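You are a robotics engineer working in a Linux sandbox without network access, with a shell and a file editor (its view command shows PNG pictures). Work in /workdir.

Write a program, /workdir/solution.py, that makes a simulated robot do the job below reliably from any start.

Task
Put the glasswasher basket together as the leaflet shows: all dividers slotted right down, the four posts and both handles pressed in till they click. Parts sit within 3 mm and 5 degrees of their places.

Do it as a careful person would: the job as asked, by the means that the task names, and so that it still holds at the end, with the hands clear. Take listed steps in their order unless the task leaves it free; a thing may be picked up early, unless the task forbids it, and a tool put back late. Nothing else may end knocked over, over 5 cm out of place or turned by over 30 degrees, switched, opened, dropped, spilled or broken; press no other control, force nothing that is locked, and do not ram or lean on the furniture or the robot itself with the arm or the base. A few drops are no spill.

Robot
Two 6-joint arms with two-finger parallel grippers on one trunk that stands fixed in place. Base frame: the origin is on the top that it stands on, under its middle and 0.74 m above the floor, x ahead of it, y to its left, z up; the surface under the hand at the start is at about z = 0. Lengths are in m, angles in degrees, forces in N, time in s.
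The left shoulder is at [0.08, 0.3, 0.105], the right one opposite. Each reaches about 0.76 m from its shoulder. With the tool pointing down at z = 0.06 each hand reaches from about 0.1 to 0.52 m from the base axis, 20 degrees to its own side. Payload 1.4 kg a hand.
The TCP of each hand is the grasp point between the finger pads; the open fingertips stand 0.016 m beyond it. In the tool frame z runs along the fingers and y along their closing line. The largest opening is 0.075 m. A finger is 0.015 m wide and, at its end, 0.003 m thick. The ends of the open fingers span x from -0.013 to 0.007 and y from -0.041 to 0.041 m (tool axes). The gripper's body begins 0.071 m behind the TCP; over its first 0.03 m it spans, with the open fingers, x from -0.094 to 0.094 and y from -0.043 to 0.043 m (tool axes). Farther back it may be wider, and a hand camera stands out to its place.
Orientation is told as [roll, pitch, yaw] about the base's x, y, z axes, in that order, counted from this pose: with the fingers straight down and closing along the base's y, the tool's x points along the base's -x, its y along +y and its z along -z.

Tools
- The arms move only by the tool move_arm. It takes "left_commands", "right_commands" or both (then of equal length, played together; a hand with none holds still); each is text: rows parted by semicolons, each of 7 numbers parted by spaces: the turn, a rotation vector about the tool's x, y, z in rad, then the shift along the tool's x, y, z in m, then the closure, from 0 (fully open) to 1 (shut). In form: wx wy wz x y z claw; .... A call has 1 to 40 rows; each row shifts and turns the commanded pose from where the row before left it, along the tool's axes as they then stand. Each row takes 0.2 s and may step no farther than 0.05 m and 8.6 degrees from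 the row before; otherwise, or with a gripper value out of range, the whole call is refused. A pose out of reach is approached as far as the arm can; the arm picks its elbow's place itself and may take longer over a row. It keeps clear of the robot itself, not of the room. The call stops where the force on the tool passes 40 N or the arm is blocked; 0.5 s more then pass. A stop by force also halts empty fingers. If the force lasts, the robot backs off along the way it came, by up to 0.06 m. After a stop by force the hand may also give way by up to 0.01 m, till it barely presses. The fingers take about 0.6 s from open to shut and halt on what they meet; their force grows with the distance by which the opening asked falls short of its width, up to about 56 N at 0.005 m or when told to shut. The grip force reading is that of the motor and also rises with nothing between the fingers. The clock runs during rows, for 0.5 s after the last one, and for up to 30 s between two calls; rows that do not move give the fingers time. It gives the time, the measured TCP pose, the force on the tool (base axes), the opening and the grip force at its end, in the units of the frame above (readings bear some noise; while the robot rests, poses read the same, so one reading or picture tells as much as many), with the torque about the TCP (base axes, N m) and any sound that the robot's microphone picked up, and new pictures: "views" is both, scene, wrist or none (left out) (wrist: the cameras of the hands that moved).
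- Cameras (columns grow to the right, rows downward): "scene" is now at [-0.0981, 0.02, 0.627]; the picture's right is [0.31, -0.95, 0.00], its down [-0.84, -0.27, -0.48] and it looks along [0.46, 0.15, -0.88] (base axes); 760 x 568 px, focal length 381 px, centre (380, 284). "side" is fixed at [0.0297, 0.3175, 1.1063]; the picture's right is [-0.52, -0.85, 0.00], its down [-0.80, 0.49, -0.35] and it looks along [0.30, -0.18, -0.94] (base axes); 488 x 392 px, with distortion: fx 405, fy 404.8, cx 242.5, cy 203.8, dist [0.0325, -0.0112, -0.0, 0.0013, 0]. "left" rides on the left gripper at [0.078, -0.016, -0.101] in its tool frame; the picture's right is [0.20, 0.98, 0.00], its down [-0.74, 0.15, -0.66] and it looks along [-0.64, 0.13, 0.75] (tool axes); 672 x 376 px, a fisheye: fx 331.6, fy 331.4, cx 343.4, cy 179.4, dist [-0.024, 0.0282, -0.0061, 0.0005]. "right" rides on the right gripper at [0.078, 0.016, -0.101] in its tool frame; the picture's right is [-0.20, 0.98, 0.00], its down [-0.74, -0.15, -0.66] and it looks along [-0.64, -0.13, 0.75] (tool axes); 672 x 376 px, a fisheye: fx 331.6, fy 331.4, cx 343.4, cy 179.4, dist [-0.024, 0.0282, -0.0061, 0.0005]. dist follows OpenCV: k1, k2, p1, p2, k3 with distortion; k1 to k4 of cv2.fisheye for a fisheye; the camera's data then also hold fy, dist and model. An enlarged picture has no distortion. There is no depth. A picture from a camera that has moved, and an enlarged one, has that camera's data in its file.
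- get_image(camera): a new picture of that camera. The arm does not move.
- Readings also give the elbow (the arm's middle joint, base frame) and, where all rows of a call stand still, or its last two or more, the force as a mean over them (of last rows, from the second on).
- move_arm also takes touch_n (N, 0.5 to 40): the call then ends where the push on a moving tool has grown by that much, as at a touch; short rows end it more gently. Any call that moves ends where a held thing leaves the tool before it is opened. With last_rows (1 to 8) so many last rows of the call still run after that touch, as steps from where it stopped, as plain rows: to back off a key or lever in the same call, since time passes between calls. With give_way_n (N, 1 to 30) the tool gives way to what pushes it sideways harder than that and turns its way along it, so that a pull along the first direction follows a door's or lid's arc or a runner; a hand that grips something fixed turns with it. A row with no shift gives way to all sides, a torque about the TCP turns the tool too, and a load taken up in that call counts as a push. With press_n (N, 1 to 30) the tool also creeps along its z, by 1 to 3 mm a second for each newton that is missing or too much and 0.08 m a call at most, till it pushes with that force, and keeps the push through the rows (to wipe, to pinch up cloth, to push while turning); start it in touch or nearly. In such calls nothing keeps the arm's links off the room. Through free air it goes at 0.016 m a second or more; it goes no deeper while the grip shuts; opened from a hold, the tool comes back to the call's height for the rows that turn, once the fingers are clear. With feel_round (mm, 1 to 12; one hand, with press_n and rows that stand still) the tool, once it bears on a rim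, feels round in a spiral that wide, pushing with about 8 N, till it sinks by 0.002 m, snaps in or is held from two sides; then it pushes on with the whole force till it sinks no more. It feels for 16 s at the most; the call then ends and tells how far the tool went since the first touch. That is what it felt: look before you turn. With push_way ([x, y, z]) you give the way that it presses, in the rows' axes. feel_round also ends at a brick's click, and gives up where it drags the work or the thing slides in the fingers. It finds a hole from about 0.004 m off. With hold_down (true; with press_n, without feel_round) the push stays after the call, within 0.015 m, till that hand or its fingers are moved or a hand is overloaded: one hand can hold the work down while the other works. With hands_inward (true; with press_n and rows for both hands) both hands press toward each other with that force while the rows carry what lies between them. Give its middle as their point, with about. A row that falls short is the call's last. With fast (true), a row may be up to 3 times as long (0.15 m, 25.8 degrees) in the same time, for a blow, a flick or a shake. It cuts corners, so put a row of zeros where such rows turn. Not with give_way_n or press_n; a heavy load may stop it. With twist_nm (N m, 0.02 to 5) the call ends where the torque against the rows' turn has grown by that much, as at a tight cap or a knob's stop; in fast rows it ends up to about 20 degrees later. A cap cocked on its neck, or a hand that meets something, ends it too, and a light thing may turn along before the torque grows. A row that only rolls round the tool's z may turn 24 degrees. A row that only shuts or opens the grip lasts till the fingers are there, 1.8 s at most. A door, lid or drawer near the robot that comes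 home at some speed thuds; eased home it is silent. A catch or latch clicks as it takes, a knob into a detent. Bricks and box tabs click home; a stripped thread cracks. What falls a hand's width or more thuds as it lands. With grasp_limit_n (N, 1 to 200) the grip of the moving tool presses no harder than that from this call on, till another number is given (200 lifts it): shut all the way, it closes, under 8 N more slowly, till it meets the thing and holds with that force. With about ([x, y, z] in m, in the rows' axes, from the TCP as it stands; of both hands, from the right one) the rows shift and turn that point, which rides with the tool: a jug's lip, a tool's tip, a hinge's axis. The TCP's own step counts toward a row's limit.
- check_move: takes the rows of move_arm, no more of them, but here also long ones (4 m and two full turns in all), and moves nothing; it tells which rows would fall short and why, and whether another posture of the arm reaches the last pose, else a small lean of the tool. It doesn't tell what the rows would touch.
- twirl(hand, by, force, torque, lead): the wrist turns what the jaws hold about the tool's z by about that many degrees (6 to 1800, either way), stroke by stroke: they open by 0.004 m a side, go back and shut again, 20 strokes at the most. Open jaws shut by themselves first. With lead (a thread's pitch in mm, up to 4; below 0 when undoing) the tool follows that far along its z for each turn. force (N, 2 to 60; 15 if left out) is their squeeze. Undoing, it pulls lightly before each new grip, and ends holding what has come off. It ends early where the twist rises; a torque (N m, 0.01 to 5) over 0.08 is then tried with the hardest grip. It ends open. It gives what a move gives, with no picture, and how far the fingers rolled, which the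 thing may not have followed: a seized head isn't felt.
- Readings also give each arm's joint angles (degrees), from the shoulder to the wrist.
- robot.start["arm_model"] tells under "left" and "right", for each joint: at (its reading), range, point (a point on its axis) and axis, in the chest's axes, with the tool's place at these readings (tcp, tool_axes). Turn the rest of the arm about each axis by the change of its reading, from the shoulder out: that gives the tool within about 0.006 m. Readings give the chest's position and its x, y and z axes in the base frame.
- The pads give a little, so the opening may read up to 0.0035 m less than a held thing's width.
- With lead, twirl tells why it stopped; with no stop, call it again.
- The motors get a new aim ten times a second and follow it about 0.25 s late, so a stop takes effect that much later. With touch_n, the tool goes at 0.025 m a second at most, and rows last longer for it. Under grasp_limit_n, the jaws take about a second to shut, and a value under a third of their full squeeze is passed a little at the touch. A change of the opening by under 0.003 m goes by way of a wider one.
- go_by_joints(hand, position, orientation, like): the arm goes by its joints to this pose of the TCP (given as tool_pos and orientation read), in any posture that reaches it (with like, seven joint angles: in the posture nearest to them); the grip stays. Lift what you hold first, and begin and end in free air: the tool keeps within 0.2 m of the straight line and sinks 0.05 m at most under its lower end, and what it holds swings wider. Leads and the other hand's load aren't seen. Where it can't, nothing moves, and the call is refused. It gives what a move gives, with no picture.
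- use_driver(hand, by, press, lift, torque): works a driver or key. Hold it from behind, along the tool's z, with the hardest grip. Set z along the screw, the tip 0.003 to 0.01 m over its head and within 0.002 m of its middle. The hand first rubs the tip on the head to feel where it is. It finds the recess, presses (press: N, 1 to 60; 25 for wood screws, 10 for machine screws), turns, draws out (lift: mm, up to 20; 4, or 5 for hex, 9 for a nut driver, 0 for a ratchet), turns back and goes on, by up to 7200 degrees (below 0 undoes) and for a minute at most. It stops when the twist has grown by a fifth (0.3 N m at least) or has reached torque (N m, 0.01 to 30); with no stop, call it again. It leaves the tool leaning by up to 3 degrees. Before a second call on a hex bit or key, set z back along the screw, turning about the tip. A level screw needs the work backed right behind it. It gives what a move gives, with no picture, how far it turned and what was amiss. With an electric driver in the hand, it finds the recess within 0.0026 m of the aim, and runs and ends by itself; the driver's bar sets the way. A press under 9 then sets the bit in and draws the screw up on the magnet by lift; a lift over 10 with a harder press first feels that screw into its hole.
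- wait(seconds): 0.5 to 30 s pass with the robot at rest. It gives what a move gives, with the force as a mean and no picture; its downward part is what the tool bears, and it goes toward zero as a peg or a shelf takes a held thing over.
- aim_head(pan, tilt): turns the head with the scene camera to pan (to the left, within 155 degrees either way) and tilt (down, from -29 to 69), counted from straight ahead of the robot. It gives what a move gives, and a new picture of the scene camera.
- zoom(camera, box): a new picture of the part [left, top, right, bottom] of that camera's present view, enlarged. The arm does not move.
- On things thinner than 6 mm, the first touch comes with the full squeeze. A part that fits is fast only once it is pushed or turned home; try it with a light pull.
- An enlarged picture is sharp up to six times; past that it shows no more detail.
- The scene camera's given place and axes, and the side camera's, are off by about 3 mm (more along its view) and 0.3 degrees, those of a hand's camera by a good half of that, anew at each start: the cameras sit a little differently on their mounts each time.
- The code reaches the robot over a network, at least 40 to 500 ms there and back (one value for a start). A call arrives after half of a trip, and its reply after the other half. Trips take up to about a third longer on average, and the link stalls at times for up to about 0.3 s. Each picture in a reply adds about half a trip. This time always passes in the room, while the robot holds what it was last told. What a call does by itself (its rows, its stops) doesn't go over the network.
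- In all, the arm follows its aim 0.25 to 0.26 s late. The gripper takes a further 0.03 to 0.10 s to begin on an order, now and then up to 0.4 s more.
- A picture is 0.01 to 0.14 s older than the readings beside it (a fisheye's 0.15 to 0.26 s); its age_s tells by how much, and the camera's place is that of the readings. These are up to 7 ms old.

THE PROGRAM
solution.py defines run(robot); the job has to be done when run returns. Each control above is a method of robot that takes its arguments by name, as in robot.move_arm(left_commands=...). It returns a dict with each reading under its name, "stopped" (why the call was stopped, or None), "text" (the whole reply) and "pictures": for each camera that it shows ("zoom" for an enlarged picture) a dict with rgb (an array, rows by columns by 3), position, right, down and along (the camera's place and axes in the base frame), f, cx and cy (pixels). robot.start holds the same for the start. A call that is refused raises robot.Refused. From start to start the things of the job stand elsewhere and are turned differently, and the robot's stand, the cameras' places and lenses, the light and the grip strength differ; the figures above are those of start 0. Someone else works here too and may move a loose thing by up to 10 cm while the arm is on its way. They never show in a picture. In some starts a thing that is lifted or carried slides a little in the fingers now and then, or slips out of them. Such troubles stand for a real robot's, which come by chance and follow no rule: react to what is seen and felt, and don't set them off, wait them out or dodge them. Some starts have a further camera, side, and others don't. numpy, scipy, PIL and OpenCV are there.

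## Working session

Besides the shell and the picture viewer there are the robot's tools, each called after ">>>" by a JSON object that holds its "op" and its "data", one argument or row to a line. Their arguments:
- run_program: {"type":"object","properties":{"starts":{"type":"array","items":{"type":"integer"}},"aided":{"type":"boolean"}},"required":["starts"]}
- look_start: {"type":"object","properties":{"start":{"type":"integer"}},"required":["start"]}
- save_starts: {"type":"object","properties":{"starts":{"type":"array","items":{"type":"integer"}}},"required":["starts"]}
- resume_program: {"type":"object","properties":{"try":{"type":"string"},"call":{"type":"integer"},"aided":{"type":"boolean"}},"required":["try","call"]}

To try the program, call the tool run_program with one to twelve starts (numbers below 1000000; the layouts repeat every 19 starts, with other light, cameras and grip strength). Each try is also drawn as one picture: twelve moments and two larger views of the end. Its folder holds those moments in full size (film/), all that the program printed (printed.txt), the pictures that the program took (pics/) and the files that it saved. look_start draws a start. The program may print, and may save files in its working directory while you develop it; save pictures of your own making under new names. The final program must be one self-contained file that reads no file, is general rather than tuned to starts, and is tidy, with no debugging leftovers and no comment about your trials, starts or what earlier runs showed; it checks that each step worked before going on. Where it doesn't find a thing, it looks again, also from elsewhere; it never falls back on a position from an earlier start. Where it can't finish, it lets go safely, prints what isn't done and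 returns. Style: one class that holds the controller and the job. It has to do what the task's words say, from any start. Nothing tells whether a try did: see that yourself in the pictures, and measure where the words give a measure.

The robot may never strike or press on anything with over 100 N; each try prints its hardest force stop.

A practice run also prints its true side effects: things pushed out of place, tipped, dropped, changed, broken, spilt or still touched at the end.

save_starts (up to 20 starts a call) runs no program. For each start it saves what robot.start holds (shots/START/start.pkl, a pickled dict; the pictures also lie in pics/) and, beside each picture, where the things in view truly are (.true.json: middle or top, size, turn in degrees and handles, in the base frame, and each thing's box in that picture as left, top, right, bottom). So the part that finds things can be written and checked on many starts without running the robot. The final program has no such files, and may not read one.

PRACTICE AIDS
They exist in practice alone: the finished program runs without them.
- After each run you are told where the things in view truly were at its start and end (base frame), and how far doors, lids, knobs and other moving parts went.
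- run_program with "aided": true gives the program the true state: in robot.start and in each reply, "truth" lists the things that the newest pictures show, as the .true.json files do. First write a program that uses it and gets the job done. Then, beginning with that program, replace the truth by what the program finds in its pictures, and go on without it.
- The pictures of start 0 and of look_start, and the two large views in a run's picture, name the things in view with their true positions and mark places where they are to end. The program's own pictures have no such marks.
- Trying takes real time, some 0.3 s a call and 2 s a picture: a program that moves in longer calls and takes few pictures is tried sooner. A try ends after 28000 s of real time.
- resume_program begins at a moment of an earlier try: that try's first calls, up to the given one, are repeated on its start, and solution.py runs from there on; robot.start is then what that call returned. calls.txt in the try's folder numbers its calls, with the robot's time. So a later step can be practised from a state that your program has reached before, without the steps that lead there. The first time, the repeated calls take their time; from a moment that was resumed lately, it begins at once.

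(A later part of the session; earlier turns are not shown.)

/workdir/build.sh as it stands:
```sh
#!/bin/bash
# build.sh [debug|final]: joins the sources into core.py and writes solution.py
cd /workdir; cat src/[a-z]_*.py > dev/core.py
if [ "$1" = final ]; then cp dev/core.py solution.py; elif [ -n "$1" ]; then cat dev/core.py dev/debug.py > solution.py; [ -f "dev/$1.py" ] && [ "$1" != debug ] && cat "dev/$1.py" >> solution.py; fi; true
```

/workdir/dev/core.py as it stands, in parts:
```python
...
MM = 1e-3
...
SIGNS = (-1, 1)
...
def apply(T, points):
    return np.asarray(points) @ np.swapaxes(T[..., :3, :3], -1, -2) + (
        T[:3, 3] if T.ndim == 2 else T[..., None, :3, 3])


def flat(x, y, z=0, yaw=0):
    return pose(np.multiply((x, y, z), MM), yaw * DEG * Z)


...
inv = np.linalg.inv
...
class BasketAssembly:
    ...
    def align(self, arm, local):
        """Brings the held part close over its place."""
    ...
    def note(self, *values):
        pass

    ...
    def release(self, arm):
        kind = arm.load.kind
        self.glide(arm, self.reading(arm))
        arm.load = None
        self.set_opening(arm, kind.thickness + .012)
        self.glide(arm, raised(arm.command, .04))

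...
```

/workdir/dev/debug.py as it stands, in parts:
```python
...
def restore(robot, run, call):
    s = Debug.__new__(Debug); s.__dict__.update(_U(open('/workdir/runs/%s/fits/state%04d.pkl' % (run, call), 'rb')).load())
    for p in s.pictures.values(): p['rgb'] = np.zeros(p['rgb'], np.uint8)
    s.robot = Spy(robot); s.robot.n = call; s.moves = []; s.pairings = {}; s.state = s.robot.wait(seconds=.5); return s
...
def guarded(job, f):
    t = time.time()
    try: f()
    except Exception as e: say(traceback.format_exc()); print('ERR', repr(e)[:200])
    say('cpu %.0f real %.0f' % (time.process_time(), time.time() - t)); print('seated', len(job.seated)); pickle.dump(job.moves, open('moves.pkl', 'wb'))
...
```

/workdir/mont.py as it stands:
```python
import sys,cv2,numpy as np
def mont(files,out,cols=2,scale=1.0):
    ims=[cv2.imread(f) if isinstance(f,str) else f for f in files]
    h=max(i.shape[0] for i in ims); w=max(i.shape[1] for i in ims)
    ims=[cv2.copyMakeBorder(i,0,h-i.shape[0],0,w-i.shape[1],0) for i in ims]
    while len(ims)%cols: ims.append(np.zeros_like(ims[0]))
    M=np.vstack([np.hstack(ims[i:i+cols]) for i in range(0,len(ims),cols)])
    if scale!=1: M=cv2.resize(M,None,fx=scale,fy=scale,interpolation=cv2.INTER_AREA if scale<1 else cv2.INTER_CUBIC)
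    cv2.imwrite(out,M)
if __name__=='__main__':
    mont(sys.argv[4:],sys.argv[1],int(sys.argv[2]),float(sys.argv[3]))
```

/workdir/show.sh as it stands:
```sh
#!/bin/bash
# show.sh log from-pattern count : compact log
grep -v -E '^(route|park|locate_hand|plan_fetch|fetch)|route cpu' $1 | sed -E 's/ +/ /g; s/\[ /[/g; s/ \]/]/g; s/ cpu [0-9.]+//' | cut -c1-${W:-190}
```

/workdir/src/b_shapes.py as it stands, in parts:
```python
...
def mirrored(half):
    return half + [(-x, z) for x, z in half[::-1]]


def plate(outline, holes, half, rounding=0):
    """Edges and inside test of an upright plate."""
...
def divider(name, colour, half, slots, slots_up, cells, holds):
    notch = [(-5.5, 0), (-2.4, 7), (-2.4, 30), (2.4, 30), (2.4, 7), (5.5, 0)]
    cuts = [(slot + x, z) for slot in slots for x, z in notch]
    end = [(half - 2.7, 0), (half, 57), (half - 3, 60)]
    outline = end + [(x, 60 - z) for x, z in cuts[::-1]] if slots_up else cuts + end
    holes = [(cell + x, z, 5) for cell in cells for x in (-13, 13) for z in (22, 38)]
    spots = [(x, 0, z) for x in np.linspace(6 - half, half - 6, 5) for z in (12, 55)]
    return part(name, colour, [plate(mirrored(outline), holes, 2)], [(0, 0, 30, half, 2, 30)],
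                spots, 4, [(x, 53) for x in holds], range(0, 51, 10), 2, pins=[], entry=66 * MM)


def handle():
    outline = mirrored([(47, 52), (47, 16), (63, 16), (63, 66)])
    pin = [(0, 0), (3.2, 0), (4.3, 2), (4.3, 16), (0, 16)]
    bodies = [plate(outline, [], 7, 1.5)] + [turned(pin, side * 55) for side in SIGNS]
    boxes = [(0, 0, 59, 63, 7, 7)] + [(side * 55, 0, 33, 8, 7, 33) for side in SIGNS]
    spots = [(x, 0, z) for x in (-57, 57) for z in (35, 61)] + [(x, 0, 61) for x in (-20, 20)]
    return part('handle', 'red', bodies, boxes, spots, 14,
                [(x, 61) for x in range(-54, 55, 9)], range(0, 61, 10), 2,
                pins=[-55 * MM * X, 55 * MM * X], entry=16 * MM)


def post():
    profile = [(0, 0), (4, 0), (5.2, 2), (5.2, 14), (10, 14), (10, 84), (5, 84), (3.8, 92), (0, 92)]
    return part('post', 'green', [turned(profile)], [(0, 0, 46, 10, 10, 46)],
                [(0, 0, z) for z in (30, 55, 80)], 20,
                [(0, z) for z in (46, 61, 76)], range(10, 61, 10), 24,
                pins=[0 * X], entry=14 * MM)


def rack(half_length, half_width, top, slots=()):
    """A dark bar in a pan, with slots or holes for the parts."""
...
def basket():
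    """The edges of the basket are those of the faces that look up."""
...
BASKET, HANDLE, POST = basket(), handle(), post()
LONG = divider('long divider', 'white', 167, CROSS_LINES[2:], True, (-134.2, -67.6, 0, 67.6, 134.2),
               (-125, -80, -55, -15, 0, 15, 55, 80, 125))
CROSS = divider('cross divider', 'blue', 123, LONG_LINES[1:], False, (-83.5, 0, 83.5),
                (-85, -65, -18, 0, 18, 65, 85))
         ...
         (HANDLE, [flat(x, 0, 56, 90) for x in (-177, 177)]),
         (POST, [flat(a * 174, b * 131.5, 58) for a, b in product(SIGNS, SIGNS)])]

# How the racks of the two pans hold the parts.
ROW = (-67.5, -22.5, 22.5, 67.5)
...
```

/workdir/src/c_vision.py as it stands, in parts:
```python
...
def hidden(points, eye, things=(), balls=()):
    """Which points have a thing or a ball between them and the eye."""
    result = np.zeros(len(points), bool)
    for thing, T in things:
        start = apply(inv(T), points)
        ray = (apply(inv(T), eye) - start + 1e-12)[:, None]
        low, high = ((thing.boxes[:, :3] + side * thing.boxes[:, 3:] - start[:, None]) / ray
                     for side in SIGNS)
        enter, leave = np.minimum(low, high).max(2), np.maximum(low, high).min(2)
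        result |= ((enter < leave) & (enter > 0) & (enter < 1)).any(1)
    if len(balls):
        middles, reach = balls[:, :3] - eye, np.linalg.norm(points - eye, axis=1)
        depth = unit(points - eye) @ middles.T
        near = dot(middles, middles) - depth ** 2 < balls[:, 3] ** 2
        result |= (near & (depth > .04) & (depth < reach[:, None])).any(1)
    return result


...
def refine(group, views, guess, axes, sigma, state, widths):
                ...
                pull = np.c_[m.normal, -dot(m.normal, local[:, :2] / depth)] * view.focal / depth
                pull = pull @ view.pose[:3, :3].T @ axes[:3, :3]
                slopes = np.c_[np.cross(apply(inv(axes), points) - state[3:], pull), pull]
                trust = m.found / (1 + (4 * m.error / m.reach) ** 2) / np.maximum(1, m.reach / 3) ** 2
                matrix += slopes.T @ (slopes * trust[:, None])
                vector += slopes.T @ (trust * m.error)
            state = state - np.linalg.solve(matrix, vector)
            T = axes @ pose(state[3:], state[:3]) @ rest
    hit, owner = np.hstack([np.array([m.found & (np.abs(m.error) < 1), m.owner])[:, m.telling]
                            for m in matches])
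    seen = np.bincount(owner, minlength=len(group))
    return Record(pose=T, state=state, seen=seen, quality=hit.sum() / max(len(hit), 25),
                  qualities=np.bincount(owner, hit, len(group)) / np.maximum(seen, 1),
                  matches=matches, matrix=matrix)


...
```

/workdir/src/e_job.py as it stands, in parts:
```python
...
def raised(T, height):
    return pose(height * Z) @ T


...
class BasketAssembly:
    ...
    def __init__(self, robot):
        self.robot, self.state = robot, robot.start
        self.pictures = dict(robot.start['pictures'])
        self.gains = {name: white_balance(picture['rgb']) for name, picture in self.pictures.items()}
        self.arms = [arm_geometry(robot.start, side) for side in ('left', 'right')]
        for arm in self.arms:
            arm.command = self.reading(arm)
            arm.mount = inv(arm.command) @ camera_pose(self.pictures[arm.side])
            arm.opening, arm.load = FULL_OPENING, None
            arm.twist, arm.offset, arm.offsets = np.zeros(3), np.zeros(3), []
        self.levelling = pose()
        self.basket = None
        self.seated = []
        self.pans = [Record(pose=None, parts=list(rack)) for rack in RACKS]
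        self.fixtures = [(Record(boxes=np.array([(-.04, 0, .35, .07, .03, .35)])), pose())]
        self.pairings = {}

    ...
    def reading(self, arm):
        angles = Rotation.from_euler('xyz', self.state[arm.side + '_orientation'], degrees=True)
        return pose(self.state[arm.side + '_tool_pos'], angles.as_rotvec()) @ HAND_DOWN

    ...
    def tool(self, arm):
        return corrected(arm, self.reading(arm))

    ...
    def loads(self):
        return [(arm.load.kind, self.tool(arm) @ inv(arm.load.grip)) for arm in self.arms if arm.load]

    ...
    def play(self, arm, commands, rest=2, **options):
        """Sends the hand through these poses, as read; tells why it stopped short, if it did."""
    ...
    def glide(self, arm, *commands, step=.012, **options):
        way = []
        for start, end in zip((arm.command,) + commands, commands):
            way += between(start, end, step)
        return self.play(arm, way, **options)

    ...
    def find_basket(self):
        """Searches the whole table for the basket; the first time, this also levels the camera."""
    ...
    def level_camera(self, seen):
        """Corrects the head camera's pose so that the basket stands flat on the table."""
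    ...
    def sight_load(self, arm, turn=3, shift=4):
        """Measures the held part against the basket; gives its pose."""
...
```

View /tmp/m.png

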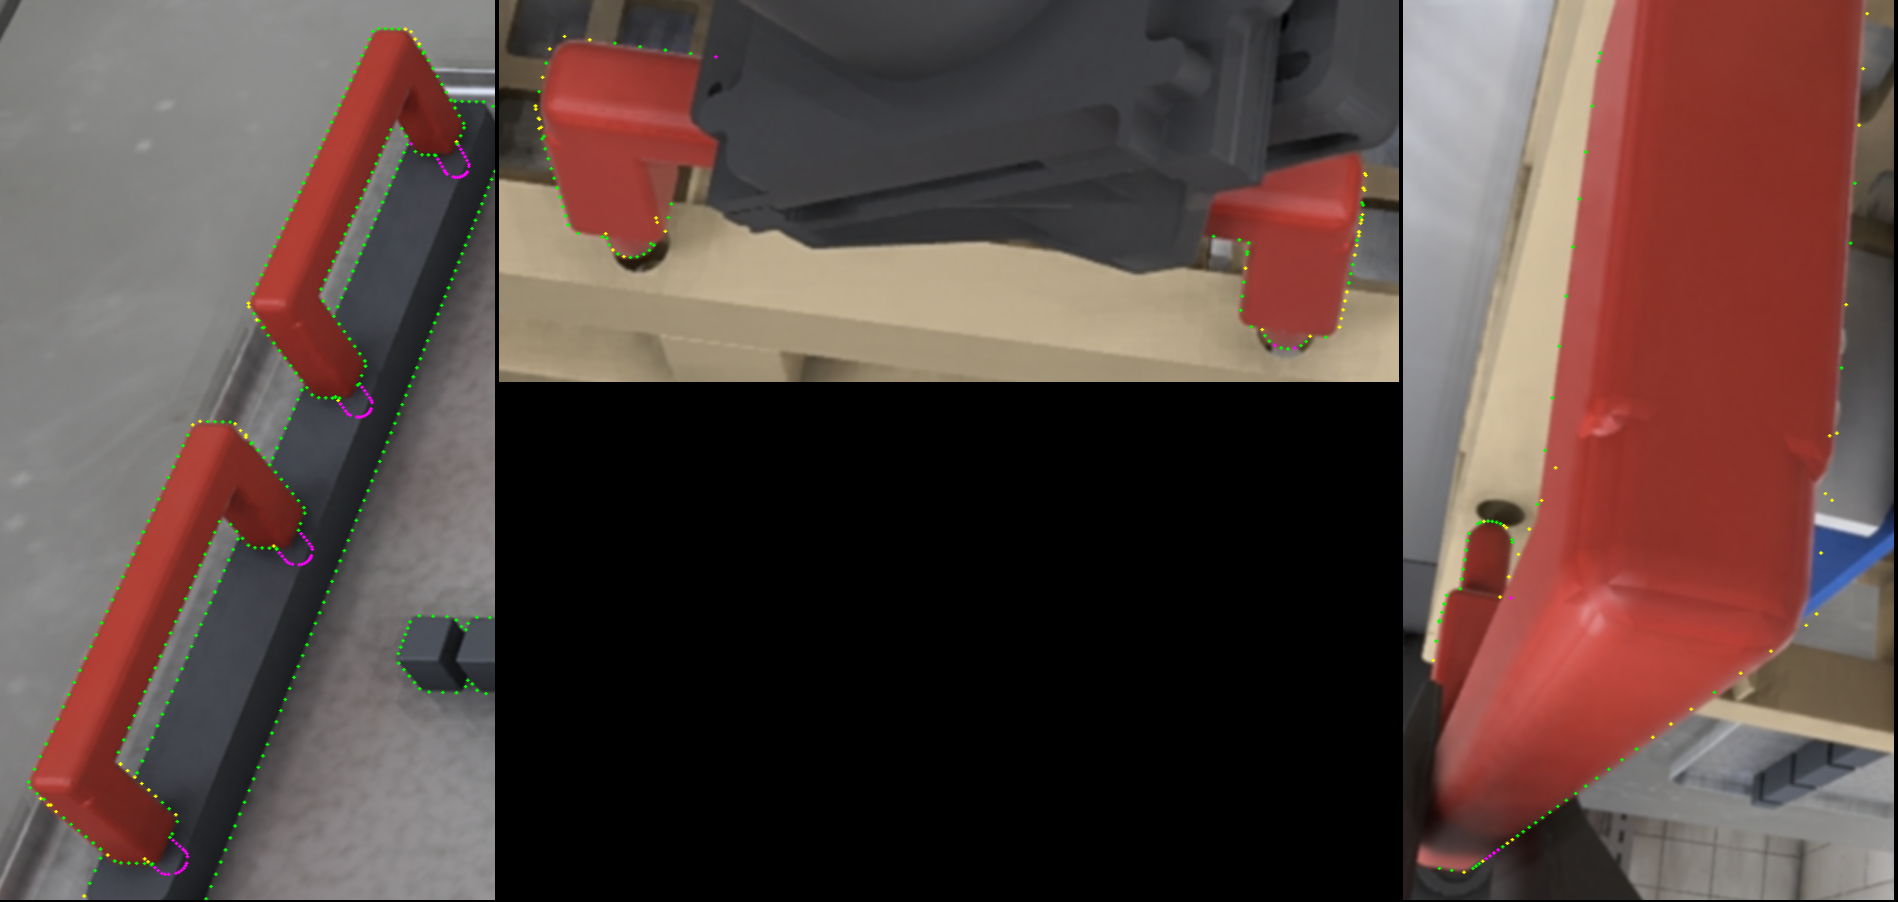

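```bash
cd /workdir && python3 - <<'E'
s=open('src/b_shapes.py').read()
s=s.replace("outline = mirrored([(47, 52), (47, 16), (63, 16), (63, 66)])","outline = mirrored([(47.1, 52), (47.1, 16), (62.7, 16), (62.7, 66)])").replace("plate(outline, [], 7, 1.5)","plate(outline, [], 6.8, 2.4)")
s=s.replace("profile = [(0, 0), (4, 0), (5.2, 2), (5.2, 14), (10, 14), (10, 84), (5, 84), (3.8, 92), (0, 92)]","profile = [(0, 0), (4, 0), (5.2, 2), (5.2, 16), (9.4, 16), (10, 16.6),\n               (10, 84.5), (5, 85), (4, 92), (0, 92)]")
s=s.replace("entry=14 * MM","entry=16 * MM").replace("b * 131.5, 58","b * 131.5, 56")
s=s.replace("holes = [(cell + x, z, 5)","holes = [(cell + x, z, 5.5)")
old=s[s.index("# How the racks"):]
new='''# The racks of the two pans, and how they hold the parts.
ROW = (-67.5, -22.5, 22.5, 67.5)
RACKS = [[(rack(160, 12, 22), flat(0, 55))]
         + [(rack(40.5, 7.8, 24, (-25, 25)), flat(x, -40, 0, 90)) for x in (-70, 70)],
         [(rack(85, 13.7, 22), flat(140, 0, 0, 90))]
         + [(rack(83.3, 8, 23.5, ROW), flat(x, 0, 0, 90)) for x in (-125, 40)]]
STOCKS = [[(LONG, flat(0, y, 4)) for y in (-65, -15)] + [(HANDLE, flat(x, 55, 6)) for x in (-85, 85)],
          [(CROSS, flat(-43, y, 4)) for y in ROW] + [(POST, flat(140, y, 6)) for y in ROW]]
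PAN = Record(boxes=np.array([(0, 0, 2, 185, 100, 2)] + [(0, side * 96, 12, 185, 4, 12) for side in SIGNS]
                            + [(side * 181, 0, 12, 4, 100, 12) for side in SIGNS]) * MM)
'''
s=s.replace(old,new)
open('src/b_shapes.py','w').write(s)
s=open('src/c_vision.py').read()
s=s.replace("result |= ((enter < leave) & (enter > 0) & (enter < 1)).any(1)","result |= (np.maximum(enter, 0) < np.minimum(leave, 1)).any(1)")
s=s.replace("np.array([m.found & (np.abs(m.error) < 1), m.owner])[:, m.telling]\n                            for m in matches])","np.array([m.found & (np.abs(m.error) < .4 * m.reach + .2), m.owner])\n                            [:, m.telling] for m in matches])")
open('src/c_vision.py','w').write(s)
E
sed -i 's/parts=list(rack)) for rack in RACKS\]/racks=racks, parts=list(stock)) for racks, stock in zip(RACKS, STOCKS)]/' src/e_job.py
cat > dev/exp1.py <<'E'
def run(robot):
    job = restore(robot, '010_start3', 276)
    def f():
        s = job; arm = s.arms[0]; local = flat(177, 0, 56, 90)
        s.level_camera(s.find_basket())
        T = inv(s.basket) @ s.loads()[0][1]
        local = min(local @ HANDLE.turns, key=lambda L: np.abs(L - T).max())
        def look(n):
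            seen = inv(s.basket @ local) @ s.sight_load(arm, 1, 2)
            ends = np.array(HANDLE.pins); s.note('align', n, apply(seen, ends) - ends, s.basket[:3, 3])
        for off, force in ((flat(2, 1.5), 4), (flat(-1.5, -2, 0, .8), 4), (flat(0, 2.5), 11)):
            s.align(arm, local @ off); look(100)
            down = (-Z @ s.tool(arm)[:3, :3]).tolist()
            s.play(arm, [], rest=2, press_n=force, push_way=down, feel_round=4); arm.command = s.reading(arm)
            look(101)
            if 'snap' in s.state['text']: break
            s.glide(arm, raised(arm.command, .03), step=.005)
        s.release(arm)
    guarded(job, f)
E
./build.sh exp1
```

```text
(no output)
```

>>> {"op": "resume_program", "data": {
  "try": "010_start3",
  "call": 276
}}

```text
start 3: the program ran to its end; ended at 652 s after 86 calls; force stops 0; side effects: none; picture: runs/012_start3/film.png
truly, at the start (base frame, m): glasswasher basket middle [0.283, -0.006, 0.036], turned 171.0 degrees; long divider middle [0.355, 0.334, 0.034], turned -3.0 degrees; long divider middle [0.352, 0.284, 0.034], turned -3.0 degrees; cross divider middle [0.362, -0.273, 0.034], turned -95.0 degrees; cross divider middle [0.358, -0.318, 0.034], turned -95.0 degrees; cross divider middle [0.354, -0.363, 0.034], turned -95.0 degrees; cross divider middle [0.351, -0.408, 0.034], turned -95.0 degrees; stacking post middle [0.544, -0.288, 0.052], turned -95.0 degrees; stacking post middle [0.54, -0.333, 0.052], turned -95.0 degrees; stacking post middle [0.537, -0.378, 0.052], turned -95.0 degrees; stacking post middle [0.533, -0.422, 0.052], turned -95.0 degrees; basket handle middle [0.273, 0.408, 0.039], turned -93.0 degrees; basket handle middle [0.443, 0.4, 0.039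], turned -93.0 degrees; basket handle pan middle [0.355, 0.349, 0.012], turned -93.0 degrees; basket post pan middle [0.399, -0.344, 0.012], turned -95.0 degrees; glasswasher basket leaflet middle [0.616, 0.002, 0.133], turned -92.0 degrees
truly, at the end (base frame, m): glasswasher basket middle [0.284, -0.006, 0.036], turned 171.0 degrees; long divider middle [0.29, 0.036, 0.036], turned -9.0 degrees; long divider middle [0.277, -0.048, 0.036], turned -9.0 degrees; cross divider middle [0.383, -0.022, 0.036], turned -9.0 degrees; cross divider middle [0.317, -0.011, 0.036], turned -9.0 degrees; cross divider middle [0.183, 0.01, 0.036], turned -9.0 degrees; cross divider middle [0.25, -0.001, 0.036], turned -9.0 degrees; stacking post middle [0.544, -0.288, 0.052], turned -94.0 degrees; stacking post middle [0.54, -0.333, 0.052], turned -94.0 degrees; stacking post middle [0.537, -0.378, 0.052], turned -94.0 degrees; stacking post middle [0.533, -0.423, 0.052], turned -94.0 degrees; basket handle middle [0.109, 0.022, 0.089], turned 171.0 degrees; basket handle middle [0.443, 0.399, 0.039], turned -93.0 degrees; basket post pan middle [0.399, -0.344, 0.012], turned -94.0 degrees
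seated 6
```

```bash
cd /workdir && W=600 ./show.sh runs/012_start3/log.txt | grep -v -E '^ fit.*basket|^ hand|n=1[01] ' | tail -70
```

```text
align #279 left [175.5 2. 56.]
 fit 4 handle q=0.66 seen [164] qs [0.66] turn [0.56 0.37 0.66] shift [-1.32 0.8 2.99]
 fit 7 handle q=0.64 seen [166] qs [0.64] turn [0.04 -0.07 -0.01] shift [0.24 -0.14 -0.28]
 * align 0 [[-2.0, -0.2, 8.5], [-2.0, -0.0, 8.7]] 0.1868
 fit 10 handle q=0.64 seen [165] qs [0.64] turn [0.02 0.03 0.07] shift [0.15 -0.25 -0.46]
 * align 1 [[-0.3, 0.7, 4.7], [-0.3, 0.9, 4.0]] 0.3327
 fit 13 handle q=0.64 seen [165] qs [0.64] turn [-0.03 0.04 0.05] shift [0.42 0.19 0.22]
 * align 2 [[-0.0, 1.2, 0.9], [-0.0, 0.9, 1.1]] 0.3208
 fit 16 handle q=0.62 seen [165] qs [0.62] turn [0. -0.03 -0.02] shift [0.03 0.11 -0.59]
 * align 3 [[-0.0, 1.0, 2.0], [-0.0, 0.5, 2.6]] 0.2896
 fit 19 handle q=0.64 seen [165] qs [0.64] turn [-0.19 -0.1 0.24] shift [-0.09 -0.21 0.23]
 * align 4 [[1.1, 0.2, 3.3], [1.1, 0.1, 3.7]] 0.3924
 fit 22 handle q=0.61 seen [166] qs [0.61] turn [0.13 0.06 -0.25] shift [0.2 -0.02 -0.14]
 * align 5 [[0.2, -0.5, 2.3], [0.2, -0.4, 1.9]] 0.4884
 fit 25 handle q=0.63 seen [166] qs [0.63] turn [0.09 -0. -0.1] shift [-0.06 0.1 0.17]
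 * align 100 [[2.2, 1.1, 17.8], [2.2, 1.2, 17.5]] [282.2, -6.8, -0.4]
 #302 l t=557 n=0 p [120.5 4.1 121.9] lag [-6.82 -0.67 3.] [4.91 -0.66 -0.71] F [-2.7, 0.6, 6.5] w 0.0129 q [71. -19. 128. 33. 71. -18.] {'press_n': 4, 'push_way': [0.6327345824411844, 0.020889078587475667, 0.7740869425192148], 'feel_round': 4} ['the left tool went since the first touch: [0.0026, 0.004, -0.0006]']
 fit 28 handle q=0.56 seen [152] qs [0.56] turn [-0.23 0.89 -0.07] shift [1.97 0.06 -0.25]
 * align 101 [[4.4, 2.2, 8.1], [4.1, 3.6, 16.1]] [282.1, -6.8, -0.4]
 #305 l t=560 n=6 p [120.5 18.8 127.7] lag [0. -14.7 24.2] [-5.63 -0.33 -0.33] F [-1.0, 2.3, -2.1] w 0.0129 q [71. -18. 123. 42. 72. -19.] 
align #305 left [179. -1.5 56.]
 fit 31 handle q=0.60 seen [175] qs [0.6] turn [-1.43 4.11 -1.1] shift [-3.17 -1.5 -0.9]
 fit 34 handle q=0.67 seen [167] qs [0.67] turn [0.52 -0.13 0.39] shift [-0.45 0.38 0.63]
 * align 0 [[-7.3, 5.6, 5.0], [-7.4, 6.4, 0.8]] 2.4405
 fit 37 handle q=0.65 seen [167] qs [0.65] turn [-0.46 0.16 -0.05] shift [0.07 -0.26 -0.25]
 * align 1 [[-2.1, 1.7, 1.8], [-2.1, 2.2, 0.4]] 0.7802
 fit 40 handle q=0.78 seen [166] qs [0.78] turn [1.33 -0.42 0.91] shift [0.04 0.86 1.32]
 * align 2 [[-1.6, -0.8, 2.0], [-1.6, -3.1, 1.6]] 0.2508
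 fit 43 handle q=0.80 seen [168] qs [0.8] turn [0.32 -0.15 -0.33] shift [0.19 0.68 -0.18]
 * align 3 [[-1.5, -0.8, 3.2], [-1.5, -1.4, 1.7]] 1.0452
 fit 46 handle q=0.79 seen [166] qs [0.79] turn [0.14 0.04 -0.03] shift [-0.13 0.03 0.15]
 * align 4 [[-1.8, 0.7, 1.8], [-1.8, 1.1, 1.6]] 0.143
 fit 49 handle q=0.78 seen [166] qs [0.78] turn [-0.07 0.05 0.] shift [0.03 0.47 0.15]
 * align 5 [[0.3, -1.7, 2.1], [0.3, -1.6, 1.7]] 0.3045
 fit 52 handle q=0.80 seen [167] qs [0.8] turn [-0.06 -0.06 0.1] shift [-0.31 -0.24 -0.04]
 * align 6 [[-2.2, -2.2, 2.6], [-2.2, -2.2, 1.8]] 0.461
 fit 55 handle q=0.80 seen [167] qs [0.8] turn [-0.04 -0.01 0.02] shift [-0.04 -0.02 0.]
 * align 100 [[-3.8, -4.9, 18.5], [-3.8, -3.4, 17.7]] [282.2, -6.9, -0.4]
 #331 l t=608 n=0 p [116.6 6.8 107.8] lag [-6.38 -7.36 28.48] [-2.12 -0.14 0.51] F [-1.2, 1.4, 0.1] w 0.0129 q [70. -20. 133. 28. 68. -19.] {'press_n': 4, 'push_way': [0.687268150281087, 0.01056492701930146, 0.7263269731507226], 'feel_round': 4} ['the left tool went since the first touch: [0.0033, -0.0013, -0.0152]', 'stopped in row 2 (left hand): it sank and bears again, or is held from two sides; the commanded pose is now the measured one']
 fit 58 handle q=0.64 seen [131] qs [0.64] turn [-0.08 3.51 -0.1] shift [-0.06 0.42 -1.7]
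 * align 101 [[-2.7, 2.9, 3.5], [-2.7, 1.1, 2.0]] [282.6, -5.3, -0.6]
 #334 l t=612 n=7 p [117.2 8. 131.2] lag [-0.6 -1.2 6.6] [-0.92 -0.14 0.01] F [-0.2, 0.9, -2.4] w 0.0129 q [70. -21. 127. 34. 68. -19.] 
align #334 left [174.5 0. 56.]
 fit 61 handle q=0.65 seen [171] qs [0.65] turn [-0.03 0.2 0.15] shift [-0.36 -0.67 0.33]
 fit 64 handle q=0.70 seen [169] qs [0.7] turn [0.11 -0. -0.12] shift [0.36 -0.3 -0.2]
 * align 0 [[-3.1, 1.0, 7.9], [-3.1, 1.1, 6.6]] 0.7101
 fit 67 handle q=0.69 seen [167] qs [0.69] turn [0.03 -0.1 0.11] shift [0.2 0.19 -0.39]
 * align 1 [[-1.3, 0.4, 3.8], [-1.3, 1.1, 4.0]] 0.4721
 fit 70 handle q=0.70 seen [169] qs [0.7] turn [0.03 0.04 -0.1] shift [-0.19 0.07 -0.1]
 * align 2 [[0.4, 1.3, 2.4], [0.4, 1.3, 2.4]] 0.0738
 fit 73 handle q=0.69 seen [169] qs [0.69] turn [0.05 0.04 0.] shift [0.21 0.05 0.16]
 * align 3 [[-0.6, 1.0, 1.4], [-0.6, 0.8, 1.6]] 0.2347
 fit 76 handle q=0.69 seen [164] qs [0.69] turn [-0.11 -0.01 0.09] shift [0.18 0.05 0.14]
 * align 4 [[0.6, -1.1, 4.3], [0.6, -1.5, 4.4]] 0.2502
 fit 79 handle q=0.68 seen [167] qs [0.68] turn [0.06 0.02 0.03] shift [-0.23 -0.14 -0.08]
 * align 5 [[0.4, -0.2, 3.0], [0.4, -0.5, 2.9]] 0.0941
 fit 82 handle q=0.69 seen [167] qs [0.69] turn [0.01 0. -0.] shift [0.1 -0. -0.08]
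 * align 100 [[0.3, 2.9, 18.7], [0.3, 2.3, 18.6]] [282.6, -5.2, -0.5]
 #357 l t=646 n=0 p [115.3 6.4 106.3] lag [-0.58 -1.22 16.99] [0.03 0.78 0.08] F [-0.2, 0.3, -1.5] w 0.0129 q [70. -22. 135. 25. 69. -18.] {'press_n': 11, 'push_way': [0.7380297328325289, 0.006223401714880533, 0.6747394924904284], 'feel_round': 4} ['the left tool went since the first touch: [0.0001, -0.0009, -0.0006]', 'heard: snap', 'stopped in row 2 (left hand): it sank and bears again, or is held from two sides; the commanded pose is now the measured one']
 fit 85 handle q=0.70 seen [125] qs [0.7] turn [-0.19 0.08 -0.21] shift [0.7 -0.01 -0.69]
 * align 101 [[1.9, 3.5, -1.2], [1.9, 3.0, 0.4]] [282.6, -6.3, -0.7]
release #359 left
 #360 l t=648 n=1 p [115.3 6.3 106.3] lag [-0. 0.1 0.] [0. -0. -0.] F [0.8, 0.3, 0.6] w 0.0129 q [70. -22. 135. 25. 69. -18.] 
 #361 l t=650 n=0 p [115.4 6.4 106.2] lag [-0.1 0. 0.1] [-0. -0. -0.1] F [0.6, -0.1, 0.5] w 0.0259 q [70. -22. 135. 25. 69. -18.] 
 #362 l t=652 n=4 p [116.2 6.3 141.1] lag [-0.9 0.1 5.2] [-0.52 -0.16 0.01] F [0.1, 0.3, -1.4] w 0.0259 q [70. -22. 127. 34. 69. -19.] 
cpu 7 real 432
```

```bash
cd /workdir && grep -E 'fit (8[0-5]) |hand ' runs/012_start3/log.txt | tail -9 | cut -c1-200; python3 mont.py /tmp/m.png 2 0.8 runs/012_start3/fits/083_0.jpg runs/012_start3/fits/084_0.jpg runs/012_start3/fits/085_0.jpg runs/012_start3/fits/085_1.jpg
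```

```text
locate_hand #356 left   [282.55  -5.22  -0.5 ]
   fit 81 basket q=0.64 seen [65 23  3 31 13  0  0] qs [0.77 0.48 1.   0.58 0.38 0.   0.  ] turn [-0.06 -0.03 -0.14] shift [-0.15 -0.27 -0.34] cpu 0.04
  hand [-0.54 -1.85 -2.51] [-8.61 -7.84  4.39]
   fit 82 handle q=0.69 seen [167] qs [0.69] turn [ 0.01  0.   -0.  ] shift [ 0.1  -0.   -0.08] cpu 0.02
   fit 83 basket q=0.79 seen [142  86   6  47  95 107   0] qs [0.92 0.71 0.67 0.51 0.81 0.79 0.  ] turn [-0.13  0.07  0.19] shift [-0.23  1.02 -0.71] cpu 0.05
locate_hand #359 left   [282.62  -6.26  -0.71]
   fit 84 basket q=0.72 seen [32 23  4 29 11  0  0] qs [0.62 0.43 1.   0.97 0.82 0.   0.  ] turn [-0.12  0.56  0.12] shift [ 0.06 -1.8  -0.39] cpu 0.04
  hand [-0.85 -2.34 -2.37] [-6.89 -8.47  4.16]
   fit 85 handle q=0.70 seen [125] qs [0.7] turn [-0.19  0.08 -0.21] shift [ 0.7  -0.01 -0.69] cpu 0.02
```

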